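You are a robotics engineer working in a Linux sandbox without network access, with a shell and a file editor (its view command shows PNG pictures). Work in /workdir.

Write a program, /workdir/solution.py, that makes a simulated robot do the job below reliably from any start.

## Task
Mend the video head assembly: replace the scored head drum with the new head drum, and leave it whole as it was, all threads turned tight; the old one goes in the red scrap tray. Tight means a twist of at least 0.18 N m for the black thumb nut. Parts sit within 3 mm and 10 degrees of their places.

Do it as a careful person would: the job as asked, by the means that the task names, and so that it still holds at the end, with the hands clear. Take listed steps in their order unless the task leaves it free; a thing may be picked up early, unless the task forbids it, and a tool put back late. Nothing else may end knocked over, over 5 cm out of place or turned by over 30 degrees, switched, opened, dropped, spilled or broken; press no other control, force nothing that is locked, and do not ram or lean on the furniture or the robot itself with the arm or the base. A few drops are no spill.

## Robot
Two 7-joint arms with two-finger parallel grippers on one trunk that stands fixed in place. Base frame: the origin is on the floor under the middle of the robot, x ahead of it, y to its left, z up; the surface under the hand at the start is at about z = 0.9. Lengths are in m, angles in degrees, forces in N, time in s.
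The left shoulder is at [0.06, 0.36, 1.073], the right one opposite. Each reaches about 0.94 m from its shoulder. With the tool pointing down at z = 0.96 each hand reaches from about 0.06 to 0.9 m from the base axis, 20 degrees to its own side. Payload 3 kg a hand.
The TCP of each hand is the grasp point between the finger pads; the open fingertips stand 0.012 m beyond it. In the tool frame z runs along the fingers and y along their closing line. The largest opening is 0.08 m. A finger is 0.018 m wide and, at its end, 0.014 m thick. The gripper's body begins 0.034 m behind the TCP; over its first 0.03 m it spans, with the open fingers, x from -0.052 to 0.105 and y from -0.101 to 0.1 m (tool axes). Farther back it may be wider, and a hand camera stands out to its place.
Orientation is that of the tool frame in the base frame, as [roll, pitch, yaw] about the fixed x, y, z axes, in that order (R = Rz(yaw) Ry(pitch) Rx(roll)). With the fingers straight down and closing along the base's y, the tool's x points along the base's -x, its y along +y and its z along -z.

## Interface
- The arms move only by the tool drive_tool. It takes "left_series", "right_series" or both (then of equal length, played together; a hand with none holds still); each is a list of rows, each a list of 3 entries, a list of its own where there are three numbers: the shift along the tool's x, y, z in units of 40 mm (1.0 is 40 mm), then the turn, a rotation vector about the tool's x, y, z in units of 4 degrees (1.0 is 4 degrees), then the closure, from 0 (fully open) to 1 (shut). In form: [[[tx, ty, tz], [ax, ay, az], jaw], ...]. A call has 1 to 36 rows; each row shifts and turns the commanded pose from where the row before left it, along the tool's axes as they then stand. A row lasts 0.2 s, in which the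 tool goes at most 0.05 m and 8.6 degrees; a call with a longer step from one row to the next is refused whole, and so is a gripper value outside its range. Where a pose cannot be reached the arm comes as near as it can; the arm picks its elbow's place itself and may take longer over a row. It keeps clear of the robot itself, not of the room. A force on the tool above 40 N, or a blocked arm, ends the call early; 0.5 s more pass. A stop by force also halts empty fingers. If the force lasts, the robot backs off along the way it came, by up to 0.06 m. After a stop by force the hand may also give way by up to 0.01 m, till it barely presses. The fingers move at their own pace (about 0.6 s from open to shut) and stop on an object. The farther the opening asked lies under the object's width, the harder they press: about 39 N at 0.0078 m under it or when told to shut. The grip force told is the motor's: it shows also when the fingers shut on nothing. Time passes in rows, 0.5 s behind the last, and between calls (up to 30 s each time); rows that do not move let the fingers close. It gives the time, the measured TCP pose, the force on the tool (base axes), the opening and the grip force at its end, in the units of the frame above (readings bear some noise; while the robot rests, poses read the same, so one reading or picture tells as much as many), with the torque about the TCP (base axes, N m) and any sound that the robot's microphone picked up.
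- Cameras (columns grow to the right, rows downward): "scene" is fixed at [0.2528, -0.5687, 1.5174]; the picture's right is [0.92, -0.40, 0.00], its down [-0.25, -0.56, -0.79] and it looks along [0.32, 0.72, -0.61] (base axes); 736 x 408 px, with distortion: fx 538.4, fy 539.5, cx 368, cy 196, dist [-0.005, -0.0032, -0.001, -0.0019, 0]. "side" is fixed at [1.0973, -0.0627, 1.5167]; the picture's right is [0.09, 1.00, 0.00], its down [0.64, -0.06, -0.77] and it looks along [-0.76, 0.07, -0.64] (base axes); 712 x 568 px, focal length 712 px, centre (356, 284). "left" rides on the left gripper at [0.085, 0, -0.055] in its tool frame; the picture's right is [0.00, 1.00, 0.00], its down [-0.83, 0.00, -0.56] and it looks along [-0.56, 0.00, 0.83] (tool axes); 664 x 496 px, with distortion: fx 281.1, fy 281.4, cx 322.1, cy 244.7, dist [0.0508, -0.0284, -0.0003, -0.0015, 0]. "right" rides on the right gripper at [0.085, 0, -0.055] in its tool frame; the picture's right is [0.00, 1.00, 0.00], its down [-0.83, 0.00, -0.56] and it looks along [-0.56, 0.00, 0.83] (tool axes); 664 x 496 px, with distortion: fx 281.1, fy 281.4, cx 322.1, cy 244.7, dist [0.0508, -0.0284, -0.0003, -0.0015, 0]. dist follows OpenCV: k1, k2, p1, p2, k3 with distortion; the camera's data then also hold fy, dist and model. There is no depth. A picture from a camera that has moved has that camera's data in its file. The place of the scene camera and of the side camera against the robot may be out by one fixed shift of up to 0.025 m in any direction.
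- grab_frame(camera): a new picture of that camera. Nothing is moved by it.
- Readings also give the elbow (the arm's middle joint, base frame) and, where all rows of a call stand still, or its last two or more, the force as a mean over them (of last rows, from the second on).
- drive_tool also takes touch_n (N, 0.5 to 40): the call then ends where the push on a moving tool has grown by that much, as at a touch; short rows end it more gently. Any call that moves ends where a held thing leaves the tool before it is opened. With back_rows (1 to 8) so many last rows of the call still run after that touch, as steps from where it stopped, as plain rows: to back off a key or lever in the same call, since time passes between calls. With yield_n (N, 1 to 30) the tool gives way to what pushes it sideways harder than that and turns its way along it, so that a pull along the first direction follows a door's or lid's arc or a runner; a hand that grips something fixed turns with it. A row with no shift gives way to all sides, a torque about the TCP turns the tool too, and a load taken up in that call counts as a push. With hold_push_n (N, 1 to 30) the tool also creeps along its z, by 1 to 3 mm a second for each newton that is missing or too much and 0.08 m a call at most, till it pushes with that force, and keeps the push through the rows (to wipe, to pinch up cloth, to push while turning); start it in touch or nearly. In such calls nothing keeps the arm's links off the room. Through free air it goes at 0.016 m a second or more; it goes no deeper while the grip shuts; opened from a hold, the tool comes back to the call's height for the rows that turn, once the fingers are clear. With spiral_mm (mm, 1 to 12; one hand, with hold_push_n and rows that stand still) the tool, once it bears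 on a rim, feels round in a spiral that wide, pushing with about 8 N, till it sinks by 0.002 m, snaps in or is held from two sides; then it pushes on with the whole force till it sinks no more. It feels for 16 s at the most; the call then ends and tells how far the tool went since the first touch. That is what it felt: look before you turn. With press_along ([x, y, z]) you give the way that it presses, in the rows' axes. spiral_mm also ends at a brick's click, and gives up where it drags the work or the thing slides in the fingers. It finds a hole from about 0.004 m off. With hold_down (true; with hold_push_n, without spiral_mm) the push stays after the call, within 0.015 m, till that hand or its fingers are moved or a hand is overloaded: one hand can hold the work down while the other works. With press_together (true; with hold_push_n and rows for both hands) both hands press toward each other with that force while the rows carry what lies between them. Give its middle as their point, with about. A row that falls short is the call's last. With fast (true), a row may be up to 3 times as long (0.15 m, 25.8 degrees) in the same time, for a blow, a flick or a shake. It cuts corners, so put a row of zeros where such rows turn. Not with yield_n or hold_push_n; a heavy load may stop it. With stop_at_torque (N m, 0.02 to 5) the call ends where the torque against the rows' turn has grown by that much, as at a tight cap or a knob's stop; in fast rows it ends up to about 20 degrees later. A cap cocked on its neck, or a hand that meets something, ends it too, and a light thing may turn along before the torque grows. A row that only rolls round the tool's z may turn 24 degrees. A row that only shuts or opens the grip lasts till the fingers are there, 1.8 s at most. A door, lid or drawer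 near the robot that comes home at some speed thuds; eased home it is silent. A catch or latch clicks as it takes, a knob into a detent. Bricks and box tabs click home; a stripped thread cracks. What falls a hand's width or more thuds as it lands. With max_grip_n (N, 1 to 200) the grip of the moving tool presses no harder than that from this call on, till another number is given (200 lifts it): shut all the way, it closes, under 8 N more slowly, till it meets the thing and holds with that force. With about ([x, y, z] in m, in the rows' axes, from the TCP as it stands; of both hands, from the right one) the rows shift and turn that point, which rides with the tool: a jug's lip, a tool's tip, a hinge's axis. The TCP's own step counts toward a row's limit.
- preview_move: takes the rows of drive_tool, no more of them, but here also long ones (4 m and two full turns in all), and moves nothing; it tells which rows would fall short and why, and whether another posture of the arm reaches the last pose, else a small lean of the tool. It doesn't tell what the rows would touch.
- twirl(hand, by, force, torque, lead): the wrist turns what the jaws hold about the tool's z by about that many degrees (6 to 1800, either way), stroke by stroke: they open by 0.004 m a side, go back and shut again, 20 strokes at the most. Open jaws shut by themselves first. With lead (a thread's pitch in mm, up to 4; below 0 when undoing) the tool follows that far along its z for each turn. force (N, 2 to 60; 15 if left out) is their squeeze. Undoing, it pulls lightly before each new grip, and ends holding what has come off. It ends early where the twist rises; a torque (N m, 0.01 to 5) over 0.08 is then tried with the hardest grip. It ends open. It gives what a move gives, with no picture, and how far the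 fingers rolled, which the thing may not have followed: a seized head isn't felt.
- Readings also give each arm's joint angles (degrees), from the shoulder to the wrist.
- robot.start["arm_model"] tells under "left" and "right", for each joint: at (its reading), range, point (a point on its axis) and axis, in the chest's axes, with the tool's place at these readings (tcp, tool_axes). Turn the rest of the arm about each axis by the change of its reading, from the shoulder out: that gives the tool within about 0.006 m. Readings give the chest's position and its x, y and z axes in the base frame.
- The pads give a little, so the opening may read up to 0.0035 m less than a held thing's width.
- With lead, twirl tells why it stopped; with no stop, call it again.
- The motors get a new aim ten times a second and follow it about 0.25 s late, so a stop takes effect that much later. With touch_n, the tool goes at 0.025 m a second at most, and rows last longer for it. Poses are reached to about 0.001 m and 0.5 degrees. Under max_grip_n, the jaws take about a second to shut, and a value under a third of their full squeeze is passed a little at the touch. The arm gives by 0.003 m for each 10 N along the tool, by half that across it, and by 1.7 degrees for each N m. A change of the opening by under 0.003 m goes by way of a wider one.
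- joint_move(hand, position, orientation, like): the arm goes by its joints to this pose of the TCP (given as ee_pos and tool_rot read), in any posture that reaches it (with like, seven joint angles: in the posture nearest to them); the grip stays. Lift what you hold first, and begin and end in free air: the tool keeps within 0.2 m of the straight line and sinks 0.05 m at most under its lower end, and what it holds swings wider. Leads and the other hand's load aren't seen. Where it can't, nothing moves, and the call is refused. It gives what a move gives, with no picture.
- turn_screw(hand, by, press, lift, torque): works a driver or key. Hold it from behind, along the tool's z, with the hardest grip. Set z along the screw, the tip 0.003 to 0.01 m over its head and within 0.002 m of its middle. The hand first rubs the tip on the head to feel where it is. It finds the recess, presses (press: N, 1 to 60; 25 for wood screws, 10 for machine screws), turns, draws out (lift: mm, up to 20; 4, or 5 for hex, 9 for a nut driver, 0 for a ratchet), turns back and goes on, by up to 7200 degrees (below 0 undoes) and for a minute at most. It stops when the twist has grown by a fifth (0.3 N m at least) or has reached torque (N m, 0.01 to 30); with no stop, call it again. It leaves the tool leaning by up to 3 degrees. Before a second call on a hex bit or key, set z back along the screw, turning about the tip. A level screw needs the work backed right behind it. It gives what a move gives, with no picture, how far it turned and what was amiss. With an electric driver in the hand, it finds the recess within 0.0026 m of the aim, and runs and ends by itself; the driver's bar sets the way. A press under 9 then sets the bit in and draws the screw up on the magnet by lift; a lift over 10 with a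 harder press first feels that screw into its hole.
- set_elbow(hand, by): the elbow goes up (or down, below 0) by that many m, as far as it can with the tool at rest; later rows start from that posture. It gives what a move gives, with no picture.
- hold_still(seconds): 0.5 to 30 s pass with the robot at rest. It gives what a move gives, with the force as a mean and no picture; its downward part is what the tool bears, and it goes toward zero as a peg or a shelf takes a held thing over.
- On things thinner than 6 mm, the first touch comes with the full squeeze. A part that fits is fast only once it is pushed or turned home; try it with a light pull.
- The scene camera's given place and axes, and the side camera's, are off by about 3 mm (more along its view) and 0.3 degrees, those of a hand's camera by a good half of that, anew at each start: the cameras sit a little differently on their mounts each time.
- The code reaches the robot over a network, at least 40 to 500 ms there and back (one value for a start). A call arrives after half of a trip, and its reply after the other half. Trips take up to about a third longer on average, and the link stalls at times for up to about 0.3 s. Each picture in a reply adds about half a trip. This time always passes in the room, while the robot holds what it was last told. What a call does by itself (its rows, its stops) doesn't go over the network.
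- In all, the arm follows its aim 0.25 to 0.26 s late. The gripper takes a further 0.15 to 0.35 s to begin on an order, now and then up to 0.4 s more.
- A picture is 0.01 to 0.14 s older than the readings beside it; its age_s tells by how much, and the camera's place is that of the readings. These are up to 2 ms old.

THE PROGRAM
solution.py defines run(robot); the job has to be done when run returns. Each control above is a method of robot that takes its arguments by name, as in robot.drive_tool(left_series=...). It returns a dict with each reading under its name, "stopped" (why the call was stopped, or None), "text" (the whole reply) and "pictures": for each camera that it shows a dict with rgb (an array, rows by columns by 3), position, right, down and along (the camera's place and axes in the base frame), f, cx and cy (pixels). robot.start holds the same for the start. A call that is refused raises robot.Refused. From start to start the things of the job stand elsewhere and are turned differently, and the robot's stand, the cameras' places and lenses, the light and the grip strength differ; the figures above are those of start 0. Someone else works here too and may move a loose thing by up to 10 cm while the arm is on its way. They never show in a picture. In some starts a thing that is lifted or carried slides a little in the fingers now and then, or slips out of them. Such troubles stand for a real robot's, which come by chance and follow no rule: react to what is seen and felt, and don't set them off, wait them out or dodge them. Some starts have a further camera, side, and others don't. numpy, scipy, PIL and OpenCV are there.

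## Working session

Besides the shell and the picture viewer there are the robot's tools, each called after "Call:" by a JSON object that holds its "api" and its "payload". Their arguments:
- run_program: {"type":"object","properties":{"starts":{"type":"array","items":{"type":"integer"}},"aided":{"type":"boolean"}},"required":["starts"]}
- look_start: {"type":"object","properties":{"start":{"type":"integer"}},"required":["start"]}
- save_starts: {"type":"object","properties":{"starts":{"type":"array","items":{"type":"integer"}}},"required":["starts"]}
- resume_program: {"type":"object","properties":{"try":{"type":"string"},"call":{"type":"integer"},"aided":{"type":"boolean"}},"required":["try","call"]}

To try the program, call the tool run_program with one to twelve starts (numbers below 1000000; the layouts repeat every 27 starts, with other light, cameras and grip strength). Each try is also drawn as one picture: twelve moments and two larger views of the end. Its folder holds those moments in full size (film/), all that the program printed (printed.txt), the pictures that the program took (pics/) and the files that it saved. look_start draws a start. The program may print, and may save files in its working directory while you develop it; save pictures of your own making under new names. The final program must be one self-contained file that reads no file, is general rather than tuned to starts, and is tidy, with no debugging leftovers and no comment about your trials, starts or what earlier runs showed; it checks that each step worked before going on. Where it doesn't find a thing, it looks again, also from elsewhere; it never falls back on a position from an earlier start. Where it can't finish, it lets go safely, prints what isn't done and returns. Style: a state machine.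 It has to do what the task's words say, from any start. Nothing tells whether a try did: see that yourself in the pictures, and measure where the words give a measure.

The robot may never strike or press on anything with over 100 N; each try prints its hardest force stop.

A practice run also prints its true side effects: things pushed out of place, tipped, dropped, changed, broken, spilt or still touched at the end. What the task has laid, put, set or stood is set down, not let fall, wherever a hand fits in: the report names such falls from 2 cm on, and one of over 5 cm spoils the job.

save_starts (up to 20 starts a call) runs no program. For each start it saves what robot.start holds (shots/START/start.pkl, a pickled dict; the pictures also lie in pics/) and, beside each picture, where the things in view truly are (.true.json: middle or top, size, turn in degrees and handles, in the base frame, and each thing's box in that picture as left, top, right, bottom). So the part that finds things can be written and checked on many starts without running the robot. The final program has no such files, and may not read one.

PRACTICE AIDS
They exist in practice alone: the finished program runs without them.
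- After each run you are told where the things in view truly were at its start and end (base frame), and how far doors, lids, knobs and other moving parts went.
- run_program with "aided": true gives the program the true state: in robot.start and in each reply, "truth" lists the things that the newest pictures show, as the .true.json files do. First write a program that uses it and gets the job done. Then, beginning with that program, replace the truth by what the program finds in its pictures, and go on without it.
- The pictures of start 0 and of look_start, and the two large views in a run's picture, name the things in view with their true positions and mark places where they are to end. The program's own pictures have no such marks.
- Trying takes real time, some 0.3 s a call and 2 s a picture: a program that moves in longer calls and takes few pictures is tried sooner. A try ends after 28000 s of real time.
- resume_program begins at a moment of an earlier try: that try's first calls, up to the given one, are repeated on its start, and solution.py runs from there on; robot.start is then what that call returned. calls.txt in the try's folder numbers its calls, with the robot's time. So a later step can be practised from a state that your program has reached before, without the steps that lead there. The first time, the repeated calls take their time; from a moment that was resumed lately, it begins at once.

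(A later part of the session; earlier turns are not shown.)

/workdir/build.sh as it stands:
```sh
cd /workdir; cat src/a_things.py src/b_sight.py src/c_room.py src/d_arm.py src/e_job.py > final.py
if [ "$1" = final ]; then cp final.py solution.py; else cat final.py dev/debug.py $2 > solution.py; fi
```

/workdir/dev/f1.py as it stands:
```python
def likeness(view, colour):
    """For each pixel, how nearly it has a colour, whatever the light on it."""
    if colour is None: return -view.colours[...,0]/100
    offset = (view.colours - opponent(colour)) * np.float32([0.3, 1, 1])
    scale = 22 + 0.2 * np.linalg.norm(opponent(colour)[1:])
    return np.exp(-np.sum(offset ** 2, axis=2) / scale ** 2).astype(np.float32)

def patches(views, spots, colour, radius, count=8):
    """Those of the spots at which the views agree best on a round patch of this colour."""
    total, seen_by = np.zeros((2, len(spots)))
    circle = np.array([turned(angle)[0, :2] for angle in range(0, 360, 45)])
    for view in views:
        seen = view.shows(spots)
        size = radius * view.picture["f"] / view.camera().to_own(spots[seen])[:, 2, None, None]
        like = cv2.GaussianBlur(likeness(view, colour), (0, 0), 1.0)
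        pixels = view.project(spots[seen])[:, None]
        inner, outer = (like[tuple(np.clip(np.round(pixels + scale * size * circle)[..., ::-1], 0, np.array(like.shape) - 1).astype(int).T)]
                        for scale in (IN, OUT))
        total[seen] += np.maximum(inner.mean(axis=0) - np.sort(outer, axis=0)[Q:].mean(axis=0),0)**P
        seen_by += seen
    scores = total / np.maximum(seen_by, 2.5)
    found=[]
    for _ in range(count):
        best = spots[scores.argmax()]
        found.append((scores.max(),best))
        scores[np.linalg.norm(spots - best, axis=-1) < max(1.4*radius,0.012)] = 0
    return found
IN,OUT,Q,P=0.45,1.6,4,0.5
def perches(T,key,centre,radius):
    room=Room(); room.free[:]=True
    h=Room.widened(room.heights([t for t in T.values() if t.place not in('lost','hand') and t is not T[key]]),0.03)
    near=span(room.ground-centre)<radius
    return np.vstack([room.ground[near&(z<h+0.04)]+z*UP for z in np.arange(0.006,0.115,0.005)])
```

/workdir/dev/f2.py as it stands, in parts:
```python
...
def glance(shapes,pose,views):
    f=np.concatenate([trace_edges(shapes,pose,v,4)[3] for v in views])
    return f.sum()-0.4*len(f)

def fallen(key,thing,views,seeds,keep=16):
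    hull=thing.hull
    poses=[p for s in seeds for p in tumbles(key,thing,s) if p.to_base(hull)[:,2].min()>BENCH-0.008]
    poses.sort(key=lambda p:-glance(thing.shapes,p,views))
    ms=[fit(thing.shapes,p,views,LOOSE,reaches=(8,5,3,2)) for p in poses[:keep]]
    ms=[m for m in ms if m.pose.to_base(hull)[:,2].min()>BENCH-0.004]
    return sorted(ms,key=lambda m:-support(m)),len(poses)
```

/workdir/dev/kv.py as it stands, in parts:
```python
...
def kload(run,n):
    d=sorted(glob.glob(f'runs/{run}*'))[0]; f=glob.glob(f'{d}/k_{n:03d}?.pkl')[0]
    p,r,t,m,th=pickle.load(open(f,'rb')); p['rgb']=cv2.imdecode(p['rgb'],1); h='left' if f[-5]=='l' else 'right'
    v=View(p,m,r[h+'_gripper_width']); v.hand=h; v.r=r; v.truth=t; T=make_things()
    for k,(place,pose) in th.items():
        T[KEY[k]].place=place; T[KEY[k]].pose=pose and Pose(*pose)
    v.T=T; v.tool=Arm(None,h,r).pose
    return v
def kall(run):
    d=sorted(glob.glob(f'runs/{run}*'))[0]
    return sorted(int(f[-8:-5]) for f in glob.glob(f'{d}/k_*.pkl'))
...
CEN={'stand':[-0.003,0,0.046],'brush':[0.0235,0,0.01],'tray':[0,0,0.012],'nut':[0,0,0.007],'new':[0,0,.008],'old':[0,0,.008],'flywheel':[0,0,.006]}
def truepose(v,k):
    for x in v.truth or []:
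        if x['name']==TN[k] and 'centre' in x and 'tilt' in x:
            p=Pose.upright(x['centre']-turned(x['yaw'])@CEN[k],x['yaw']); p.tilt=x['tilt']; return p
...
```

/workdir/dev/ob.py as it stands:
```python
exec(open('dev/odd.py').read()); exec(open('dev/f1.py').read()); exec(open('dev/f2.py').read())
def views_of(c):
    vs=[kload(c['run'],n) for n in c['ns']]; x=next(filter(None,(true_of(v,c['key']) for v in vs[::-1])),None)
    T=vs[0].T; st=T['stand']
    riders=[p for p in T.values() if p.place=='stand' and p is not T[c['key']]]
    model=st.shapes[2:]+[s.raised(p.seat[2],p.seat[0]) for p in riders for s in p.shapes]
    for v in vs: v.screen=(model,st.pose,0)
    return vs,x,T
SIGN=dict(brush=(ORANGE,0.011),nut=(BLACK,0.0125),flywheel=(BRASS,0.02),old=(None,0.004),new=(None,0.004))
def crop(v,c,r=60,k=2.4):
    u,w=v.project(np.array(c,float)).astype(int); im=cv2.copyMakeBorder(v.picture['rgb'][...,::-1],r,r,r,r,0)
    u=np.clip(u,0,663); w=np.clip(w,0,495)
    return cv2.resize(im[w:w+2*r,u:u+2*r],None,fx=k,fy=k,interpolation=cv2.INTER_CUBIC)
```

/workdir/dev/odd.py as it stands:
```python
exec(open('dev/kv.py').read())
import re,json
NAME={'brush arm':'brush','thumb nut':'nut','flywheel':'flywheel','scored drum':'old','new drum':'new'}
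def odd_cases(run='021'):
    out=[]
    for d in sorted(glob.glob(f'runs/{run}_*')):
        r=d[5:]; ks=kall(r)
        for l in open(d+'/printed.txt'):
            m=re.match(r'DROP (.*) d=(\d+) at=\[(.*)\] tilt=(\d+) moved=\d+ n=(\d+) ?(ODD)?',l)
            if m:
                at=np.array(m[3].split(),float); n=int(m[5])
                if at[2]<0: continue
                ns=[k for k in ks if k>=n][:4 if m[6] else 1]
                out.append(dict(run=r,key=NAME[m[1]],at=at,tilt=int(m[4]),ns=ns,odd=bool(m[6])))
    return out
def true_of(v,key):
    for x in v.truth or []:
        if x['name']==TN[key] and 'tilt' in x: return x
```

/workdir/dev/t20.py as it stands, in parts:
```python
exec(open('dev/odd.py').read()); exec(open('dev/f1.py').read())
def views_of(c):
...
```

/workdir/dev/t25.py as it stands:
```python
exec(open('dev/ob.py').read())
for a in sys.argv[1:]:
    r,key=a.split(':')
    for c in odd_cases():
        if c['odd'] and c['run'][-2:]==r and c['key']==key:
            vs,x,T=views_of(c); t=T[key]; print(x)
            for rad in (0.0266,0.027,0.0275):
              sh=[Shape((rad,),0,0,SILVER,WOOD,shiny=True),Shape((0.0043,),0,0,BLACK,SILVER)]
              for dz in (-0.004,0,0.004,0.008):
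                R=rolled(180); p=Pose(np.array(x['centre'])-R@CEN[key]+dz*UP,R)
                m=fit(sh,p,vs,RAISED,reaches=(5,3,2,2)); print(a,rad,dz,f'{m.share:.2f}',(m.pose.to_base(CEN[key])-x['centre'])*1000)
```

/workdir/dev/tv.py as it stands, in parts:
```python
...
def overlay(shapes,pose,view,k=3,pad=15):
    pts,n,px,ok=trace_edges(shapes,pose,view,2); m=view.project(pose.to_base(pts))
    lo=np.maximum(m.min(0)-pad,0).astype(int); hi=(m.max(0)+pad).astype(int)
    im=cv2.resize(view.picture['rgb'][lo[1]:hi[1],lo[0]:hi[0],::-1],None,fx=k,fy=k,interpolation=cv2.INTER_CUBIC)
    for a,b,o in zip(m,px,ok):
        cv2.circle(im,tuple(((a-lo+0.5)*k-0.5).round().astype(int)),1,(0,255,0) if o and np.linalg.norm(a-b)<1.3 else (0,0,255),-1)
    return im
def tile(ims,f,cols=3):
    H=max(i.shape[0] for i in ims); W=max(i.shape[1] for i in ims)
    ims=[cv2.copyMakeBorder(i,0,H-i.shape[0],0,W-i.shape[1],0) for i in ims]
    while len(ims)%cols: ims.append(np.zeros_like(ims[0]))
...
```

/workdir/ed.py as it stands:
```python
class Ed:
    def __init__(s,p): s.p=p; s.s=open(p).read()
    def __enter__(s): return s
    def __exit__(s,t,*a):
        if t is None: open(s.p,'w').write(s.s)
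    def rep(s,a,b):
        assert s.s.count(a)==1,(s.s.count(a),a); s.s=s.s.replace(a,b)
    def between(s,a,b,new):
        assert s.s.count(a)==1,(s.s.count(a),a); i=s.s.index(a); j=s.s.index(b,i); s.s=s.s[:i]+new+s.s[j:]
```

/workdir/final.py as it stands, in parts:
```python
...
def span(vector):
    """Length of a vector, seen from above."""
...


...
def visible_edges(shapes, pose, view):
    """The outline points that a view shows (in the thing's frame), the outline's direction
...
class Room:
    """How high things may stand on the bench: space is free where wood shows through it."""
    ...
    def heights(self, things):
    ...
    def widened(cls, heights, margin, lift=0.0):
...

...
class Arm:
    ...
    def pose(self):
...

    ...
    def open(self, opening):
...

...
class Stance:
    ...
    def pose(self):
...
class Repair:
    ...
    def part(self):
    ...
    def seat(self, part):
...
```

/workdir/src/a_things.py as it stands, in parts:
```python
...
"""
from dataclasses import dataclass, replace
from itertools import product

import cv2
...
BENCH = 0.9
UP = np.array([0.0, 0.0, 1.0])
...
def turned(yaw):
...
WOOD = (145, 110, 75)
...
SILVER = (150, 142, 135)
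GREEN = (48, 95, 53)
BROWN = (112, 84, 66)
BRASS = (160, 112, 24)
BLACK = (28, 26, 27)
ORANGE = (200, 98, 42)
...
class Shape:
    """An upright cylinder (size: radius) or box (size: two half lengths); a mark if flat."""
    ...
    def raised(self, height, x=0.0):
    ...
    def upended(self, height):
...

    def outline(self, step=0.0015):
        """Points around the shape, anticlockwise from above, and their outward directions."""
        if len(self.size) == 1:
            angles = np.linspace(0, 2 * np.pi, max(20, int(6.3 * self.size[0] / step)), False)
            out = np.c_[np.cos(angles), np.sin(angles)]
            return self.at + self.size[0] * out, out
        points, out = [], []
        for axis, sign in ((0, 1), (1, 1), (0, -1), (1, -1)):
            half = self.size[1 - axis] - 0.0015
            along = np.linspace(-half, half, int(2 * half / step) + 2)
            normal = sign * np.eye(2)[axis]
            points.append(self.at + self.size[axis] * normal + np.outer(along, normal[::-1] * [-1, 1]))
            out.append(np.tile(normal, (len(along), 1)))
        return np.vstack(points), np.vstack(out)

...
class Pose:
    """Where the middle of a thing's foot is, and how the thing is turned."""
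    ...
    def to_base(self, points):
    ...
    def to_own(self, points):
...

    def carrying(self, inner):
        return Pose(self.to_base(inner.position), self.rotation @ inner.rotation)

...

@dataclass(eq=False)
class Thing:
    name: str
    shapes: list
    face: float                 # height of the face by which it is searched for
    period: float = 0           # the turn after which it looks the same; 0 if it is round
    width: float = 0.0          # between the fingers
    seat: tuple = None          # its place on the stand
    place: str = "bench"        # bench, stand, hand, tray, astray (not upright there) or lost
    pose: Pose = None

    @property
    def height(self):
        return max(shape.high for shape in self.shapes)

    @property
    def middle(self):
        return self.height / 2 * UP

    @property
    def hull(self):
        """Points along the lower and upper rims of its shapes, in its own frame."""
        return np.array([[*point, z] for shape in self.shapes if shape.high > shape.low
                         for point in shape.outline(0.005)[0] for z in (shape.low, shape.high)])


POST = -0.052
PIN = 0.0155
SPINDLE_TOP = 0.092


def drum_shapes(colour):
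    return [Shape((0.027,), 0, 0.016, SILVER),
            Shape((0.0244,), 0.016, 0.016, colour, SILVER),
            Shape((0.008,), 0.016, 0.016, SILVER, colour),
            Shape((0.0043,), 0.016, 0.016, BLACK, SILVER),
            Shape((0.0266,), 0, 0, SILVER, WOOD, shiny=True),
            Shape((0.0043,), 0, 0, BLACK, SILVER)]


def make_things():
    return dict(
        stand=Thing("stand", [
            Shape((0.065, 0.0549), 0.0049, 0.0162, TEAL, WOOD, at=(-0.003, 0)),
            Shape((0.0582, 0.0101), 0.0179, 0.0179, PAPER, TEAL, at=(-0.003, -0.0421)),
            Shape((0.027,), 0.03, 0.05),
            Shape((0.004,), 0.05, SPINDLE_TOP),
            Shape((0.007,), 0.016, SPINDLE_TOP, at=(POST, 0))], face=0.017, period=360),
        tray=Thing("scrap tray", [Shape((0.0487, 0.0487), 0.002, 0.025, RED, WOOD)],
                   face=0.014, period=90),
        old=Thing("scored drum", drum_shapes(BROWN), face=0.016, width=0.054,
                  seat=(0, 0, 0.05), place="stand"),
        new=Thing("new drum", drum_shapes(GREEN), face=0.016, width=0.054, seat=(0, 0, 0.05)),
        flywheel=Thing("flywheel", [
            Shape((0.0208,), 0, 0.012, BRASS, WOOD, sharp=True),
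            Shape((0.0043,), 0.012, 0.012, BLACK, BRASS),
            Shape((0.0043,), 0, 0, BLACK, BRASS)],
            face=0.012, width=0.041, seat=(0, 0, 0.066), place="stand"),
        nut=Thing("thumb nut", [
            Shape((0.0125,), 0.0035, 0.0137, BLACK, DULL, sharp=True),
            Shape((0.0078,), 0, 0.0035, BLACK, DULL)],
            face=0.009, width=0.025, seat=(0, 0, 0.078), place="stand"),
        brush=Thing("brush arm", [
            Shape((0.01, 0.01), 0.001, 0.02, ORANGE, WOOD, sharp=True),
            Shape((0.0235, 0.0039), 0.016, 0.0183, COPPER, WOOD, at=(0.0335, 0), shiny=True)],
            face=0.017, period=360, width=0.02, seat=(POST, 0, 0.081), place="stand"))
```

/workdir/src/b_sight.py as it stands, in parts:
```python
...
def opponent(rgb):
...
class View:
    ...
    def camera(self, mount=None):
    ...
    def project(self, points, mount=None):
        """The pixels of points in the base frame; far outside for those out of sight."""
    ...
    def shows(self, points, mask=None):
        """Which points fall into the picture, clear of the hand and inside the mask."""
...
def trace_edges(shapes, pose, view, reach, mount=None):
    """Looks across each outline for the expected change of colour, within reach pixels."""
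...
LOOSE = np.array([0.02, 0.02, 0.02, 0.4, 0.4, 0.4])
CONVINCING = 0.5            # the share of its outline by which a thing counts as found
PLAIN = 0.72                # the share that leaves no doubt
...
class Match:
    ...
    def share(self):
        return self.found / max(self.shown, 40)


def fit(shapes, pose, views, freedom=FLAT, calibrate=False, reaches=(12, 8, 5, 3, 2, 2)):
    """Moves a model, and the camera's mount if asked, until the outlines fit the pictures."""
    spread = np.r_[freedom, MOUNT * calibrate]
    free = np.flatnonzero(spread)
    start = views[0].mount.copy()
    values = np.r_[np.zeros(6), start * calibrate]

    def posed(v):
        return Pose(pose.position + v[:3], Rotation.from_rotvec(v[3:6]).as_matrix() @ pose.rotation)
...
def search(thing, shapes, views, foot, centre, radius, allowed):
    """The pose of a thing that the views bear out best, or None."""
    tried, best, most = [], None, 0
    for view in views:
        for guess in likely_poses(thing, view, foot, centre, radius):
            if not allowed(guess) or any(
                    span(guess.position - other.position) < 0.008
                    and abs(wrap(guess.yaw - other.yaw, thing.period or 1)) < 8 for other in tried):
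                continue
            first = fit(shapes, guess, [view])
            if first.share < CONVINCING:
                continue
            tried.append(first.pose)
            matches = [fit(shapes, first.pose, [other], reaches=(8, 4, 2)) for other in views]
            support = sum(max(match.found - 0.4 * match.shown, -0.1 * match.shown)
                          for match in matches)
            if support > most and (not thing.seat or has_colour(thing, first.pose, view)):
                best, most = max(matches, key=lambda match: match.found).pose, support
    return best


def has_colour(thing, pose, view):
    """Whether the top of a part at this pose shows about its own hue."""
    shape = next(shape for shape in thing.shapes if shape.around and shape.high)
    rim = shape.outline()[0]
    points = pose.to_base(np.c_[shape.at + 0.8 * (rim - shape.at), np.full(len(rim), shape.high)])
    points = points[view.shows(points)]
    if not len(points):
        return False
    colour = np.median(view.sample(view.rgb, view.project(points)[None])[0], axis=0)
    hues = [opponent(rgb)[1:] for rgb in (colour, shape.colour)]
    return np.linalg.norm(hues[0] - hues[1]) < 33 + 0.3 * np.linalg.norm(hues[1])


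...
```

```bash
cd /workdir && sed -i 's/for rad in (0.0266,0.027,0.0275)/for rad in (0.0277,0.028,0.0283)/; s/for dz in (-0.004,0,0.004,0.008)/for dz in (0,)/' dev/t25.py && python3 dev/t25.py 19:new 11:old 15:old | grep -v name; cat > dev/t26.py <<'EOF'
exec(open('dev/ob.py').read())
ims=[]
for c in odd_cases():
    if c['odd'] and c['key']=='nut':
        vs,x,T=views_of(c)
        if x: ims+=[cv2.putText(crop(v,x['centre'],36,2.4),f"{c['run'][-2:]} {x['tilt']}",(3,14),0,0.5,(0,255,255),1) for v in vs]
tile(ims,'v/a.png',8)
EOF
python3 dev/t26.py
```

```text
19:new 0.0277 0 0.92 [ 0.7 -0.7  0.6]
19:new 0.028 0 1.00 [ 0.7 -0.6 -0.1]
19:new 0.0283 0 1.00 [ 0.8 -0.5 -0.5]
11:old 0.0277 0 0.97 [-0.2 -0.2  0.8]
11:old 0.028 0 0.98 [-0.1 -0.1  0.1]
11:old 0.0283 0 0.99 [ 0.  -0.2 -0.4]
15:old 0.0277 0 0.83 [ 0.2 -0.2  0.4]
15:old 0.028 0 0.91 [ 0.6 -0.1 -0.5]
15:old 0.0283 0 0.91 [ 0.6 -0.1 -0.9]
```

View /workdir/v/a.png

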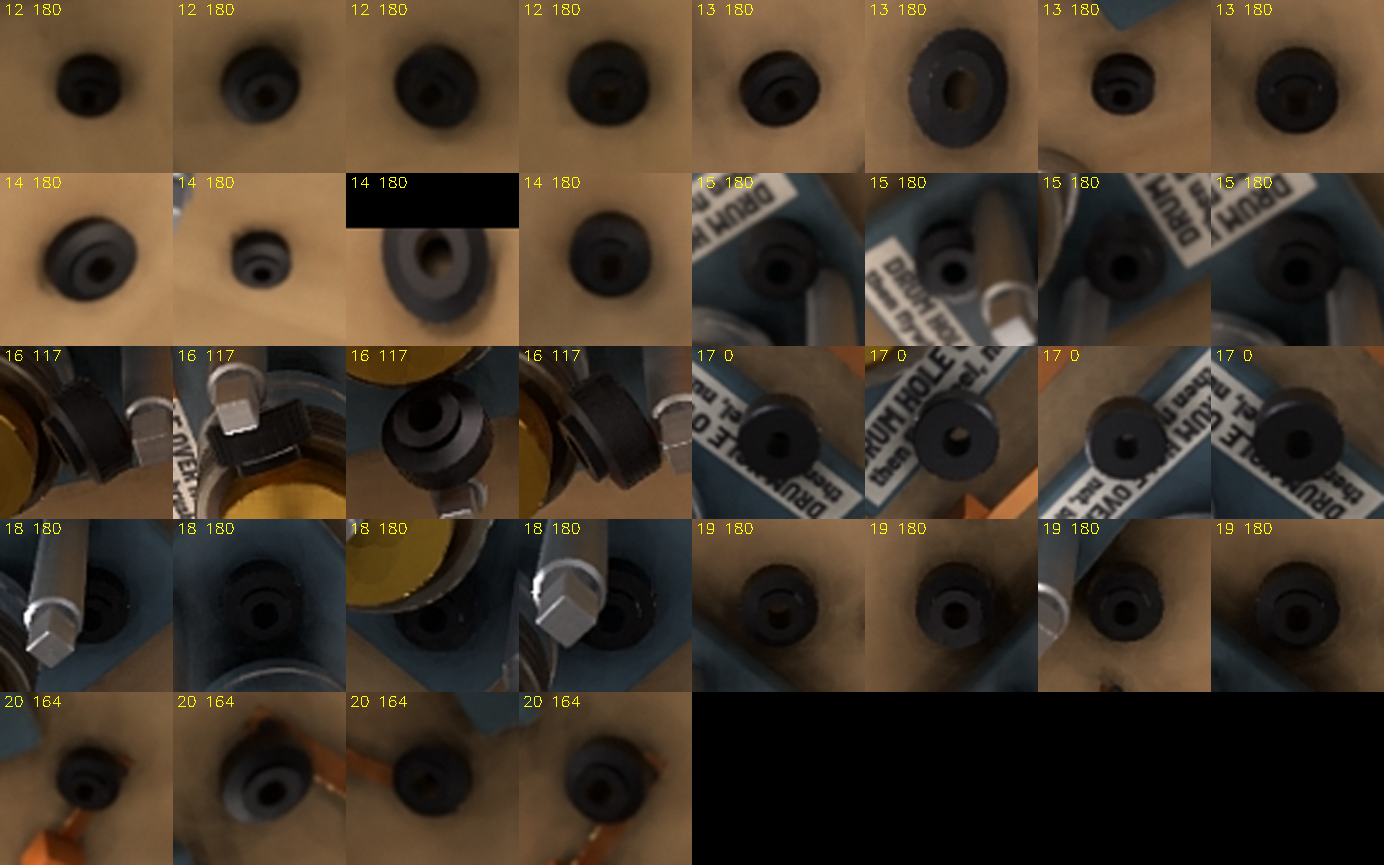

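```bash
cd /workdir && python3 - <<'EOF'
from ed import Ed
with Ed('src/a_things.py') as e:
    e.rep("Shape((0.027,), 0, 0.016, SILVER),","Shape((0.0275,), 0, 0.016, SILVER),")
    e.rep("Shape((0.0266,), 0, 0, SILVER","Shape((0.028,), 0, 0, SILVER")
EOF
sh build.sh; cat > dev/t27.py <<'EOF'
exec(open('dev/ob.py').read())
ims=[]
for a in sys.argv[1:]:
    r,key=a.split(':')
    for c in odd_cases():
        if c['odd'] and c['run'][-2:]==r and c['key']==key:
            vs,x,T=views_of(c); t=T[key]
            ps=patches(vs[:3],perches(T,c['key'],vs[0].tool.position,0.25),*SIGN[c['key']],count=8)
            print(a,x['tilt'],[f"{s:.2f}@{np.linalg.norm(p-x['centre'])*1000:.0f}" for s,p in ps])
            near=min((p for s,p in ps),key=lambda p:np.linalg.norm(p-x['centre']))
            ms,n=fallen(key,t,vs,[near],keep=40)
            print('   ',[f"e={np.linalg.norm(m.pose.to_base(CEN[key])-x['centre'])*1000:.0f} l={m.pose.lean:.0f} {m.share:.2f}/{m.shown}" for m in ms[:5]])
            if ms: ims+=[cv2.resize(overlay(t.shapes,ms[0].pose,v,k=3),(300,300)) for v in vs if len(visible_edges(t.shapes,ms[0].pose,v)[0])]
tile(ims,'v/a.png',4)
EOF
python3 dev/t27.py 16:flywheel 19:flywheel 20:old 16:old 19:nut 15:brush
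```

```text
16:flywheel 52 ['0.67@19', '0.63@12', '0.47@260', '0.42@96', '0.36@59', '0.32@92', '0.30@26', '0.30@31']
    ['e=10 l=128 0.24/500', 'e=10 l=52 0.24/500', 'e=10 l=97 0.21/494', 'e=10 l=83 0.20/495', 'e=10 l=136 0.20/500']
19:flywheel 42 ['0.73@11', '0.59@19', '0.57@254', '0.51@152', '0.38@130', '0.35@270', '0.32@38', '0.30@93']
    ['e=14 l=135 0.35/382', 'e=7 l=144 0.34/460', 'e=5 l=52 0.32/444', 'e=5 l=128 0.32/444', 'e=7 l=120 0.31/439']
20:old 48 ['0.77@133', '0.50@155', '0.48@121', '0.47@19', '0.44@84', '0.43@84', '0.41@223', '0.41@144']
    ['e=11 l=148 0.32/548', 'e=19 l=120 0.30/548', 'e=13 l=148 0.30/548', 'e=17 l=120 0.26/411', 'e=11 l=154 0.28/548']
16:old 90 ['0.81@167', '0.73@154', '0.51@86', '0.45@134', '0.42@228', '0.41@90', '0.41@85', '0.41@73']
    ['e=61 l=91 0.39/493', 'e=65 l=88 0.36/383', 'e=63 l=92 0.36/541', 'e=78 l=151 0.33/493', 'e=78 l=25 0.27/578']
19:nut 180 ['0.81@5', '0.56@20', '0.42@52', '0.41@14', '0.40@216', '0.40@97', '0.36@44', '0.36@71']
    ['e=1 l=174 0.74/272', 'e=1 l=173 0.72/272', 'e=2 l=166 0.71/272']
15:brush 90 ['0.87@22', '0.67@13', '0.42@23', '0.39@123', '0.34@94', '0.33@118', '0.32@56', '0.31@142']
    ['e=33 l=95 0.70/580', 'e=31 l=173 0.63/572', 'e=31 l=9 0.61/609', 'e=35 l=2 0.60/608', 'e=34 l=1 0.59/608']
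```

View /workdir/v/a.png

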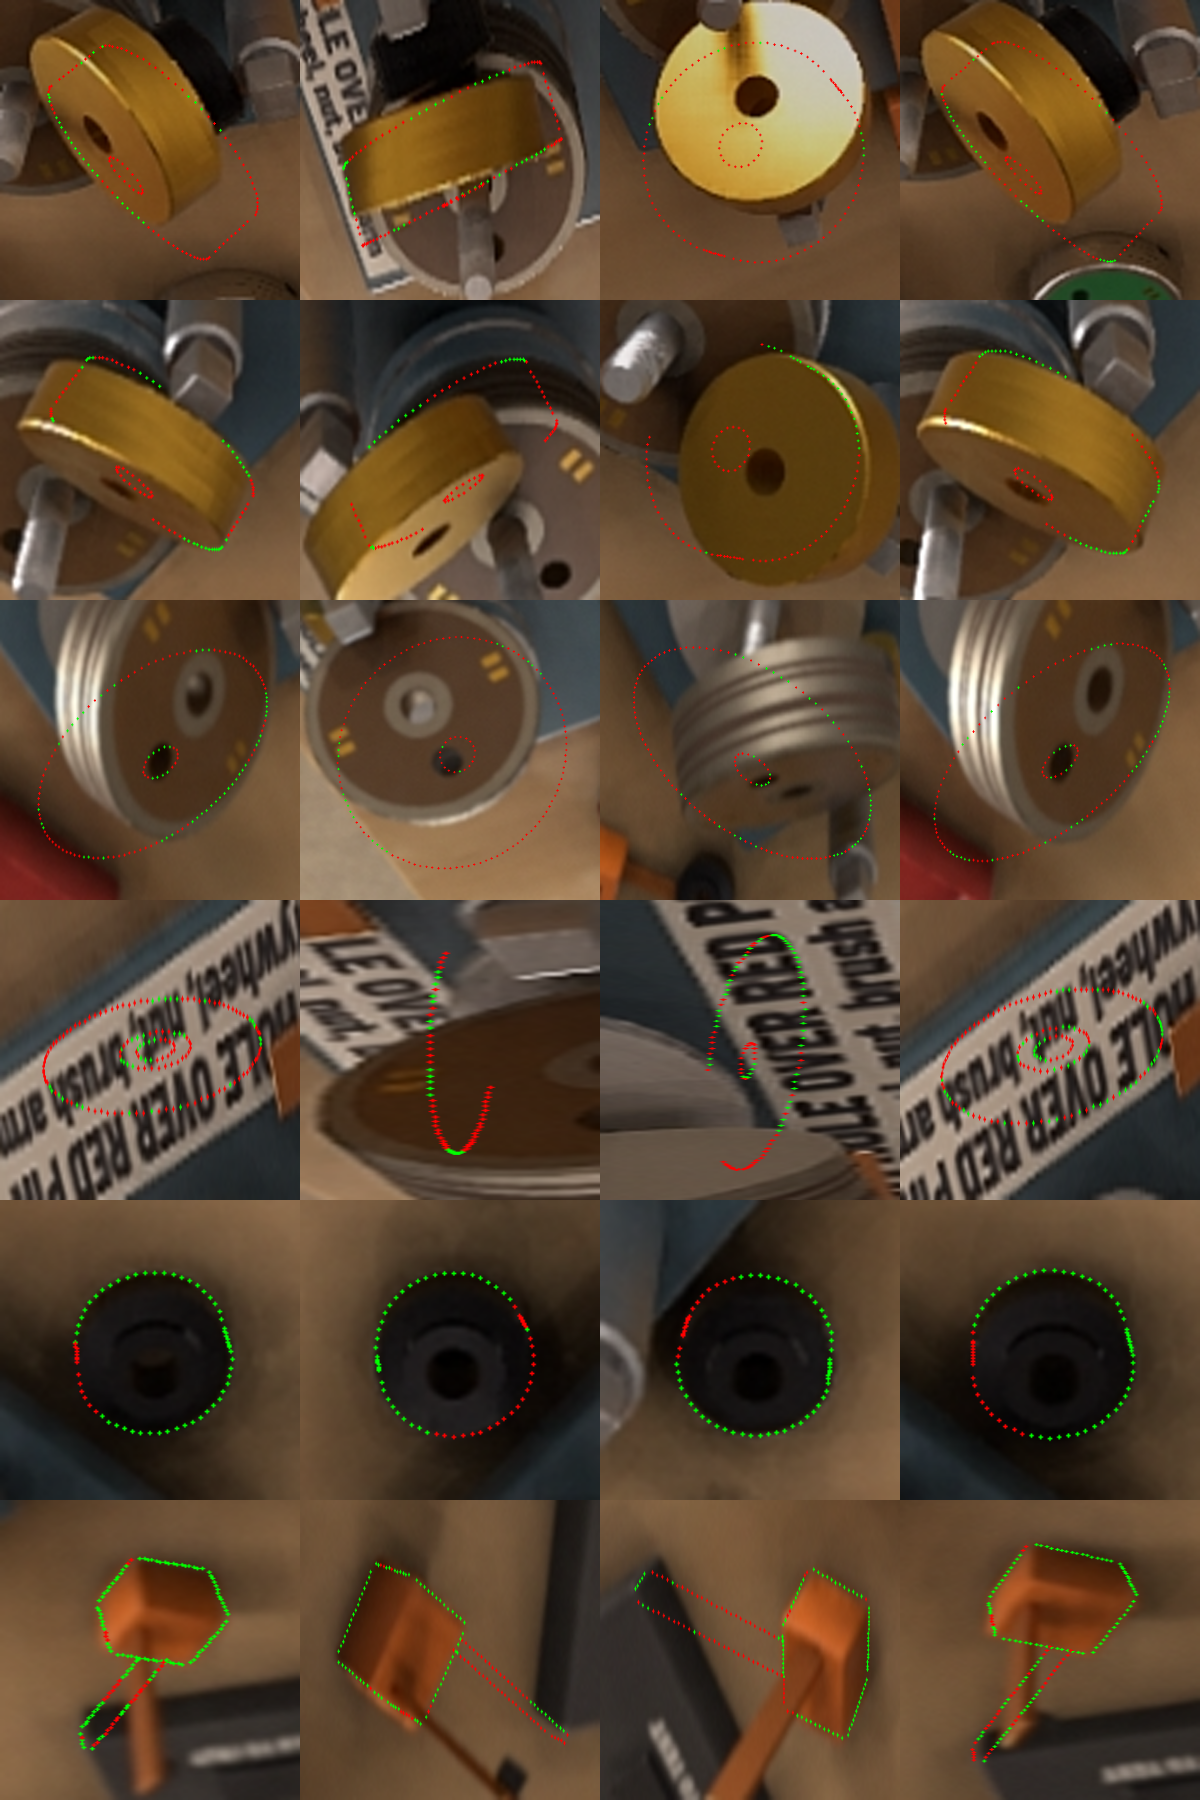

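```bash
cd /workdir && cat > dev/t26.py <<'EOF'
exec(open('dev/ob.py').read())
ims=[]
for c in odd_cases():
    if c['key']=='flywheel' and c['tilt'] in (0,180) and c['at'][2]<10:
        vs,x,T=views_of(c)
        if x: ims+=[cv2.putText(crop(v,x['centre'],50,3.4),f"{c['run'][-2:]} {x['tilt']}",(3,14),0,0.5,(0,255,255),1) for v in vs]
for r,n in (('020_start2',None),('020_start3',None)):
    for n in kall(r):
        v=kload(r,n); p=truepose(v,'flywheel')
        if p and v.T['flywheel'].place=='bench' and span(p.position-v.tool.position)<0.01: ims.append(cv2.putText(crop(v,p.position,75,2.26),'up',(3,14),0,0.5,(0,255,255),1))
tile(ims[:16],'v/a.png',4)
EOF
python3 dev/t26.py
```

```text
(no output)
```

View /workdir/v/a.png

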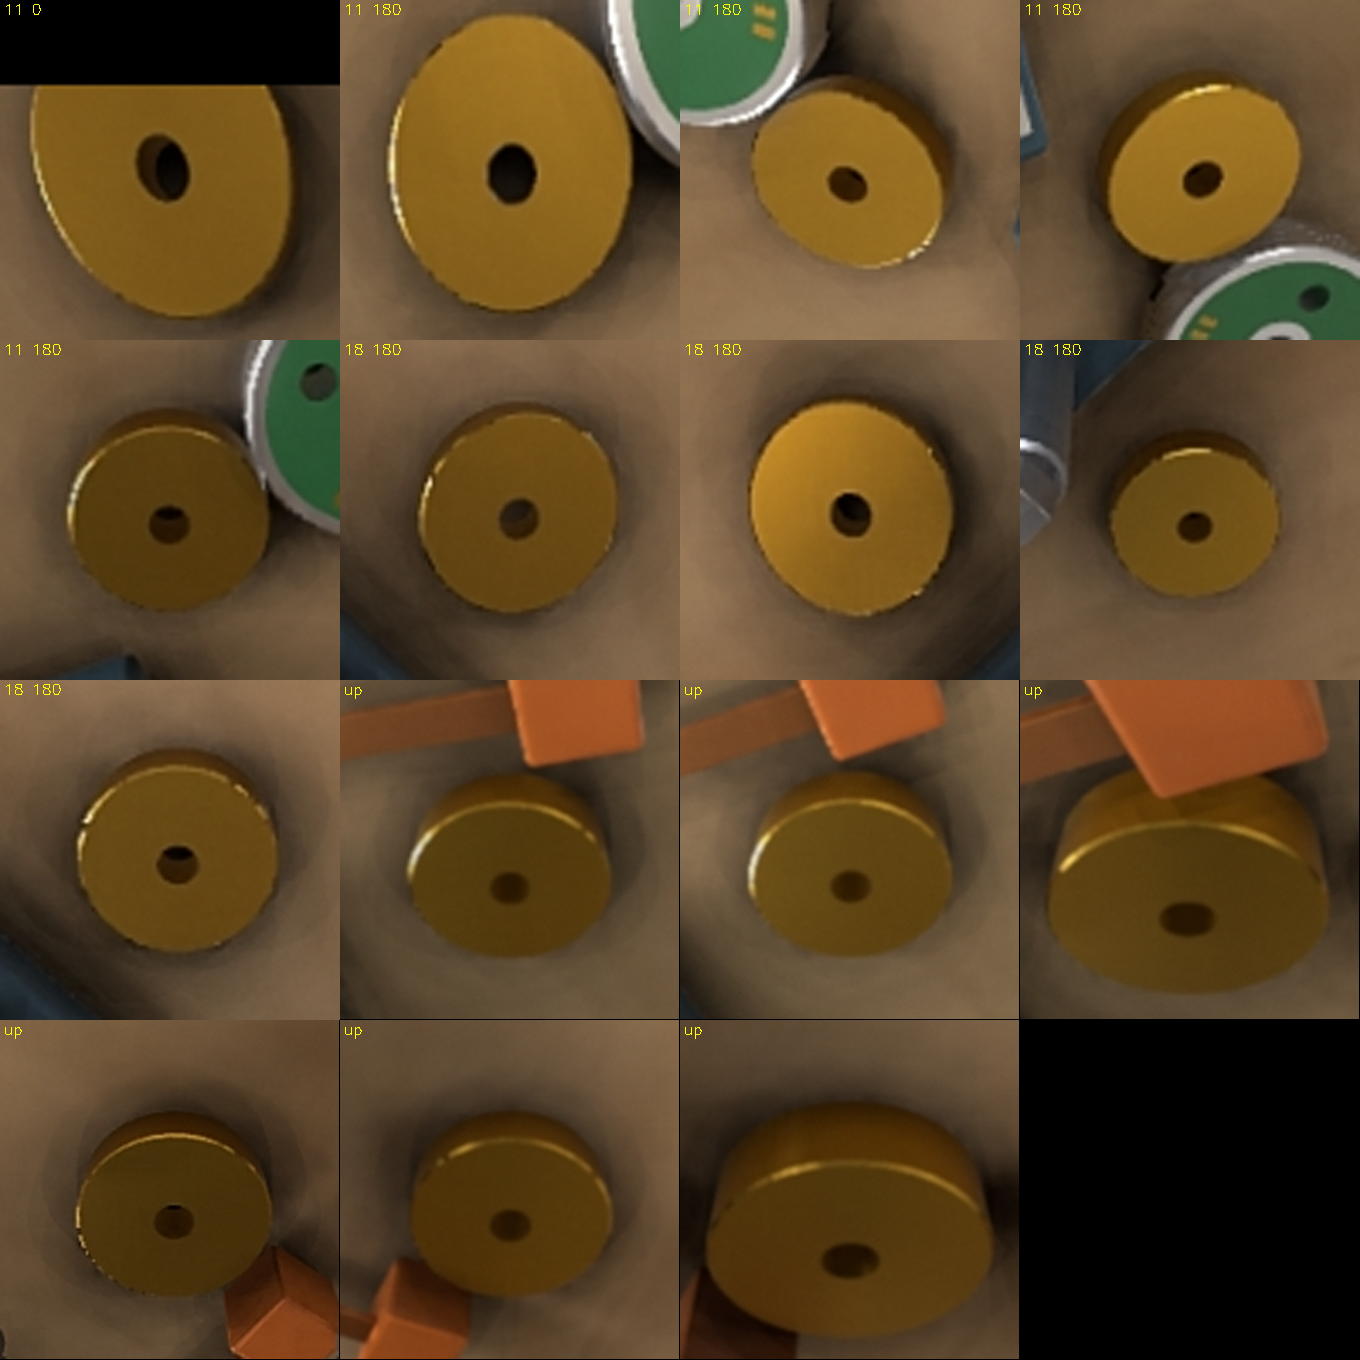

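```bash
cd /workdir && python3 - <<'EOF'
from ed import Ed
with Ed('src/a_things.py') as e:
    e.rep("from dataclasses import dataclass, replace\n","from dataclasses import dataclass, replace\nfrom functools import cache\n")
    e.rep("    def outline(self, step=0.0015):","    @cache\n    def outline(self, step=0.0015):")
    e.between("@dataclass(eq=False)\nclass Thing:","POST = -0.052",'''@dataclass(eq=False)
class Thing:
    name: str
    shapes: list                # its body comes first
    face: float                 # height of the face by which it is searched for
    period: float = 0           # the turn after which it looks the same; 0 if it is round
    width: float = 0.0          # between the fingers
    seat: tuple = None          # its place on the stand
    signs: tuple = ()           # height, colour and radius of patches that give it away
    reversible: bool = False    # whether it may stay upside down
    place: str = "bench"        # bench, stand, hand, tray or lost
    askew: bool = False         # it has not been seen upright and flat since it fell
    pose: Pose = None

    @property
    def height(self):
        return max(shape.high for shape in self.shapes)

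    @property
    def middle(self):
        """The middle of its body, in its own frame."""
        return (self.shapes[0].low + self.shapes[0].high) / 2 * UP

    @property
    def hull(self):
        """Points along the lower and upper rims of its shapes, in its own frame."""
        return np.array([[*point, z] for shape in self.shapes if shape.high > shape.low
                         for point in shape.outline(0.005)[0] for z in (shape.low, shape.high)])

    def turn_over(self):
        """Calls its upper side the lower one."""
        self.pose = Pose(self.pose.to_base(self.height * UP), self.pose.rotation * [1, -1, -1])
        self.signs = [(self.height - height, *look) for height, *look in self.signs]
        self.shapes = [shape.upended(self.height) for shape in self.shapes]


''')
    e.between("def drum_shapes(colour):","def make_things",'''def make_drum(name, colour, **more):
    shapes = [Shape((0.0275,), 0, 0.016, SILVER),
              Shape((0.0244,), 0.016, 0.016, colour, SILVER),
              Shape((0.008,), 0.016, 0.016, SILVER, colour),
              Shape((0.0043,), 0.016, 0.016, BLACK, SILVER),
              Shape((0.028,), 0, 0, SILVER, WOOD, shiny=True),
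              Shape((0.0043,), 0, 0, BLACK, SILVER)]
    signs = [(0.016, colour, 0.022), (0.016, None, 0.004), (0, None, 0.004)]
    return Thing(name, shapes, face=0.016, width=0.054, seat=(0, 0, 0.05), signs=signs, **more)


''')
    e.between("        old=Thing(","        flywheel=",'''        old=make_drum("scored drum", BROWN, reversible=True, place="stand"),
        new=make_drum("new drum", GREEN),
''')
    e.rep('''face=0.012, width=0.041, seat=(0, 0, 0.066), place="stand"),''','''face=0.012, width=0.041, seat=(0, 0, 0.066), signs=[(0.006, BRASS, 0.02)],
            reversible=True, place="stand"),''')
    e.rep('''face=0.009, width=0.025, seat=(0, 0, 0.078), place="stand"),''','''face=0.009, width=0.025, seat=(0, 0, 0.078), signs=[(0.0086, BLACK, 0.0125)],
            place="stand"),''')
    e.rep('''face=0.017, period=360, width=0.02, seat=(POST, 0, 0.081), place="stand"))''','''face=0.017, period=360, width=0.02, seat=(POST, 0, 0.081),
            signs=[(0.01, ORANGE, 0.011)], place="stand"))''')
    e.rep('''    def carrying(self, inner):''','''    def turned_about(self, point, rotation):
        """The pose after a turn in its own axes about one of its own points."""
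        return self.carrying(Pose(point - rotation @ point, rotation))

    def carrying(self, inner):''')
with Ed('src/b_sight.py') as e:
    e.rep('''        return self.found / max(self.shown, 40)
''','''        return self.found / max(self.shown, 40)

    @property
    def support(self):
        return self.found - 0.4 * self.shown
''')
    e.rep('''sum(max(match.found - 0.4 * match.shown, -0.1 * match.shown)
                          for match in matches)''','''sum(max(match.support, -0.1 * match.shown) for match in matches)''')
    e.rep("def has_colour(",'''def likeness(view, colour):
    """How nearly each pixel has a colour, whatever the light; how dark it is if none is given."""
    if colour is None:
        return -view.colours[..., 0] / 100
    offset = (view.colours - opponent(colour)) * np.float32([0.3, 1, 1])
    scale = 22 + 0.2 * np.linalg.norm(opponent(colour)[1:])
    return np.exp(-np.sum(offset ** 2, axis=2) / scale ** 2)


def patches(views, spots, colour, radius):
    """Those of the spots at which the views agree best on a round patch of this colour."""
    total, seen_by = np.zeros((2, len(spots)))
    circle = np.array([turned(angle)[0, :2] for angle in range(0, 360, 45)])
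    for view in views:
        seen = view.shows(spots)
        size = radius * view.picture["f"] / view.camera().to_own(spots[seen])[:, 2, None, None]
        like = cv2.GaussianBlur(likeness(view, colour), (0, 0), 1.0)
        pixels, last = view.project(spots[seen])[:, None], np.array(like.shape[::-1]) - 1
        rings = (np.clip(np.round(pixels + k * size * circle), 0, last) for k in (0.45, 1.6))
        inner, outer = (like.T[tuple(ring.astype(int).T)] for ring in rings)
        contrast = inner.mean(axis=0) - np.sort(outer, axis=0)[4:].mean(axis=0)
        total[seen] += np.sqrt(np.maximum(contrast, 0))
        seen_by += seen
    scores = total / np.maximum(seen_by, 2.5)
    for _ in range(5):
        best = spots[scores.argmax()]
        yield best
        scores[np.linalg.norm(spots - best, axis=1) < max(1.4 * radius, 0.012)] = 0


def search_fallen(part, views, spots, allowed):
    """The match, in any turn and at any of the spots, that the views bear out best, or None."""
    chance = np.random.default_rng(0)
    twins = Rotation.create_group("O" if part.period else "D1").as_matrix()
    rolls = Rotation.from_euler("x", np.c_[0:181:90 if part.period else 30], degrees=True)
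    turns = [turned(yaw) @ roll for roll in rolls.as_matrix()
             for yaw in range(0, 360, 20 if part.period else 30 if abs(roll[2, 2]) < 0.99 else 360)]

    def ranked(matches, count):
        matches = [match for match in matches if allowed(match.pose)]
        return sorted(matches, key=lambda match: -match.support)[:count]

    def fitted(poses, count):
        glances = [glance(part.shapes, pose, views) for pose in poses]
        glances.sort(key=lambda match: -match.support)
        return [fit(part.shapes, match.pose, views, LOOSE, reaches=(12, 7, 4, 2))
                for match in glances[:count]]

    def shaken(pose):
        turn = Rotation.from_rotvec(chance.normal(0, 0.25, 3)).as_matrix()
        pose = pose.turned_about(part.middle, turn)
        return Pose(pose.position + chance.normal(0, [0.004, 0.004, 0.007]), pose.rotation)

    matches = []
    for height, colour, radius in part.signs:
        for spot in patches(views, spots, colour, radius):
            poses = [Pose(spot - height * turn[:, 2], turn) for turn in turns
                     if turn[2, 2] * (height - part.middle[2]) > -1e-3]
            matches += ranked(fitted(poses, 4), 1)
    for count in (4, 3, 2, 1):
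        matches = ranked(matches, count)
        for k, match in enumerate(matches):
            others = fitted([match.pose.turned_about(part.middle, twin) for twin in twins], 3)
            if match.share < PLAIN:
                others += fitted([shaken(match.pose) for _ in range(40)], 5)
            matches[k], = ranked([match] + others, 1)
    return matches[0] if matches and matches[0].share > CONVINCING else None


def has_colour(''')
    e.rep("def fit(shapes",'''def glance(shapes, pose, views):
    """How well a model lies on the pictures as it is."""
    found = np.concatenate([trace_edges(shapes, pose, view, 4)[3] for view in views])
    return Match(pose, views[0].mount, found.sum(), len(found))


def fit(shapes''')
EOF
sh build.sh; cat > dev/ob.py <<'EOF'
exec(open('dev/odd.py').read())
def views_of(c):
    vs=[kload(c['run'],n) for n in c['ns']]; x=next(filter(None,(true_of(v,c['key']) for v in vs[::-1])),None)
    T=vs[0].T; st=T['stand']
    riders=[p for p in T.values() if p.place=='stand' and p is not T[c['key']]]
    model=st.shapes[2:]+[s.raised(p.seat[2],p.seat[0]) for p in riders for s in p.shapes]
    for v in vs: v.screen=(model,st.pose,0)
    return vs,x,T
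def crop(v,c,r=60,k=2.4):
    u,w=v.project(np.array(c,float)).astype(int); im=cv2.copyMakeBorder(v.picture['rgb'][...,::-1],r,r,r,r,0)
    u=np.clip(u,0,663); w=np.clip(w,0,495)
    return cv2.resize(im[w:w+2*r,u:u+2*r],None,fx=k,fy=k,interpolation=cv2.INTER_CUBIC)
def perches(T,key,centre,radius):
    room=Room(); room.free[:]=True
    h=Room.widened(room.heights([t for t in T.values() if t.place not in('lost','hand') and t is not T[key]]),0.03)
    near=span(room.ground-centre)<radius
    return np.vstack([room.ground[near&(z<h+0.04)]+z*UP for z in np.arange(0.006,0.115,0.005)])
EOF
cat > dev/t22.py <<'EOF'
exec(open('dev/ob.py').read())
from multiprocessing import Pool
cv2.setNumThreads(1)
def one(c):
    vs,x,T=views_of(c); t=T[c['key']]; hull=t.hull
    if not x: return ''
    others=[(o,truepose(vs[0],k) or o.pose) for k,o in T.items() if o is not t and o.width and o.place!='lost']
    def allowed(p): return p.to_base(hull)[:,2].min()>BENCH-0.004 and all(np.linalg.norm(p.to_base(t.middle)-q.to_base(o.middle))>0.01 for o,q in others)
    t0=time.time(); m=search_fallen(t,vs,perches(T,c['key'],vs[0].tool.position,0.25),allowed)
    out=f"{c['run'][-2:]} {c['key']:8s} {x['tilt']:3d} z={c['at'][2]:3.0f} t={time.time()-t0:4.1f}"
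    if not m: return out+" NONE"
    e=np.linalg.norm(m.pose.to_base(CEN[c['key']])-x['centre'])*1000
    return out+f" | e={e:.1f} lean={m.pose.lean:.0f} {m.share:.2f} s={m.support:.0f}"+(' <<<' if e>3 or abs(m.pose.lean-x['tilt'])>10 else '')
if __name__=='__main__':
    cs=sorted([c for c in odd_cases() if c['odd'] and (len(sys.argv)<2 or c['key'] in sys.argv[1:])],key=lambda c:c['key'])
    with Pool(2) as p:
        for o in p.imap(one,cs): print(o,flush=True)
EOF
OMP_NUM_THREADS=1 python3 dev/t22.py
```

```text
11 brush     90 z= 10 t=19.0 | e=1.1 lean=96 0.91 s=310
12 brush    180 z= 10 t=15.3 | e=1.7 lean=179 0.97 s=349
13 brush      0 z= 93 t=15.6 | e=1.4 lean=1 0.96 s=338
13 brush     90 z= 10 t=12.6 | e=0.8 lean=90 0.87 s=290
14 brush    180 z= 10 t=15.4 | e=0.7 lean=178 0.92 s=268
15 brush     90 z= 33 t=18.8 | e=1.3 lean=89 0.93 s=325
16 brush      7 z= 14 t=14.7 | e=1.3 lean=5 0.95 s=332
19 brush      0 z= 93 t=15.3 | e=0.9 lean=0 0.94 s=323
19 brush     90 z= 10 t=14.3 | e=1.0 lean=91 0.91 s=314
20 brush    161 z= 20 t=13.1 | e=0.8 lean=161 0.99 s=354
11 flywheel 180 z=  6 t=11.2 | e=0.1 lean=178 0.85 s=218
12 flywheel 153 z= 15 t=11.5 | e=1.6 lean=153 0.78 s=190
14 flywheel   0 z= 72 t=11.7 | e=1.6 lean=2 0.83 s=130
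15 flywheel  45 z= 19 t=15.2 | e=3.9 lean=138 0.64 s=121 <<<
16 flywheel  52 z= 86 t=15.5 NONE
17 flywheel  90 z= 21 t=14.8 | e=0.5 lean=89 0.80 s=201
18 flywheel 180 z=  6 t=11.4 | e=0.7 lean=1 0.94 s=270 <<<
19 flywheel  42 z= 84 t=14.8 | e=0.9 lean=140 0.68 s=140 <<<
20 flywheel  90 z= 39 t=12.4 | e=1.0 lean=88 0.76 s=124
11 new        0 z=100 t=17.0 | e=1.0 lean=0 1.00 s=372
13 new      163 z= 15 t=18.0 | e=1.2 lean=164 0.97 s=312
14 new      148 z= 21 t=18.6 | e=0.9 lean=148 1.00 s=329
15 new       26 z= 19 t=16.0 | e=1.2 lean=28 0.96 s=345
16 new       90 z= 28 t=16.8 | e=0.5 lean=89 0.74 s=151
17 new       24 z= 19 t=16.0 | e=0.7 lean=25 1.00 s=371
19 new      180 z=  8 t=19.4 | e=0.9 lean=179 1.00 s=328
12 nut      180 z=  7 t=12.3 | e=0.6 lean=166 0.99 s=164 <<<
13 nut      180 z=  7 t=10.4 | e=0.9 lean=165 0.99 s=164 <<<
14 nut      180 z=  7 t=11.2 | e=2.4 lean=171 0.96 s=144
15 nut      180 z= 25 t=15.8 | e=2.3 lean=38 0.67 s=66 <<<
16 nut      117 z= 76 t=14.9 | e=0.8 lean=119 0.69 s=73
17 nut        0 z= 25 t=10.2 | e=0.5 lean=3 0.88 s=130
18 nut      180 z= 25 t=15.5 | e=3.7 lean=149 0.72 s=72 <<<
19 nut      180 z=  7 t=13.5 | e=1.1 lean=178 0.73 s=90
20 nut      164 z= 10 t= 9.5 | e=1.6 lean=132 0.87 s=134 <<<
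11 old      180 z=  8 t=17.0 | e=0.2 lean=179 0.98 s=319
14 old       12 z= 13 t=17.0 | e=1.3 lean=13 0.91 s=316
15 old      180 z=  8 t=16.6 | e=1.0 lean=179 0.92 s=285
16 old       90 z= 78 t=20.0 | e=190.8 lean=48 0.61 s=64 <<<
17 old       42 z= 42 t=15.7 | e=0.5 lean=42 0.93 s=331
18 old       29 z= 20 t=14.1 | e=1.1 lean=30 1.00 s=372
19 old        0 z= 58 t=19.5 | e=0.3 lean=0 0.99 s=328
19 old        0 z=100 t=16.7 | e=0.9 lean=0 1.00 s=372
20 old       48 z= 84 t=21.3 | e=186.5 lean=64 0.54 s=52 <<<
```

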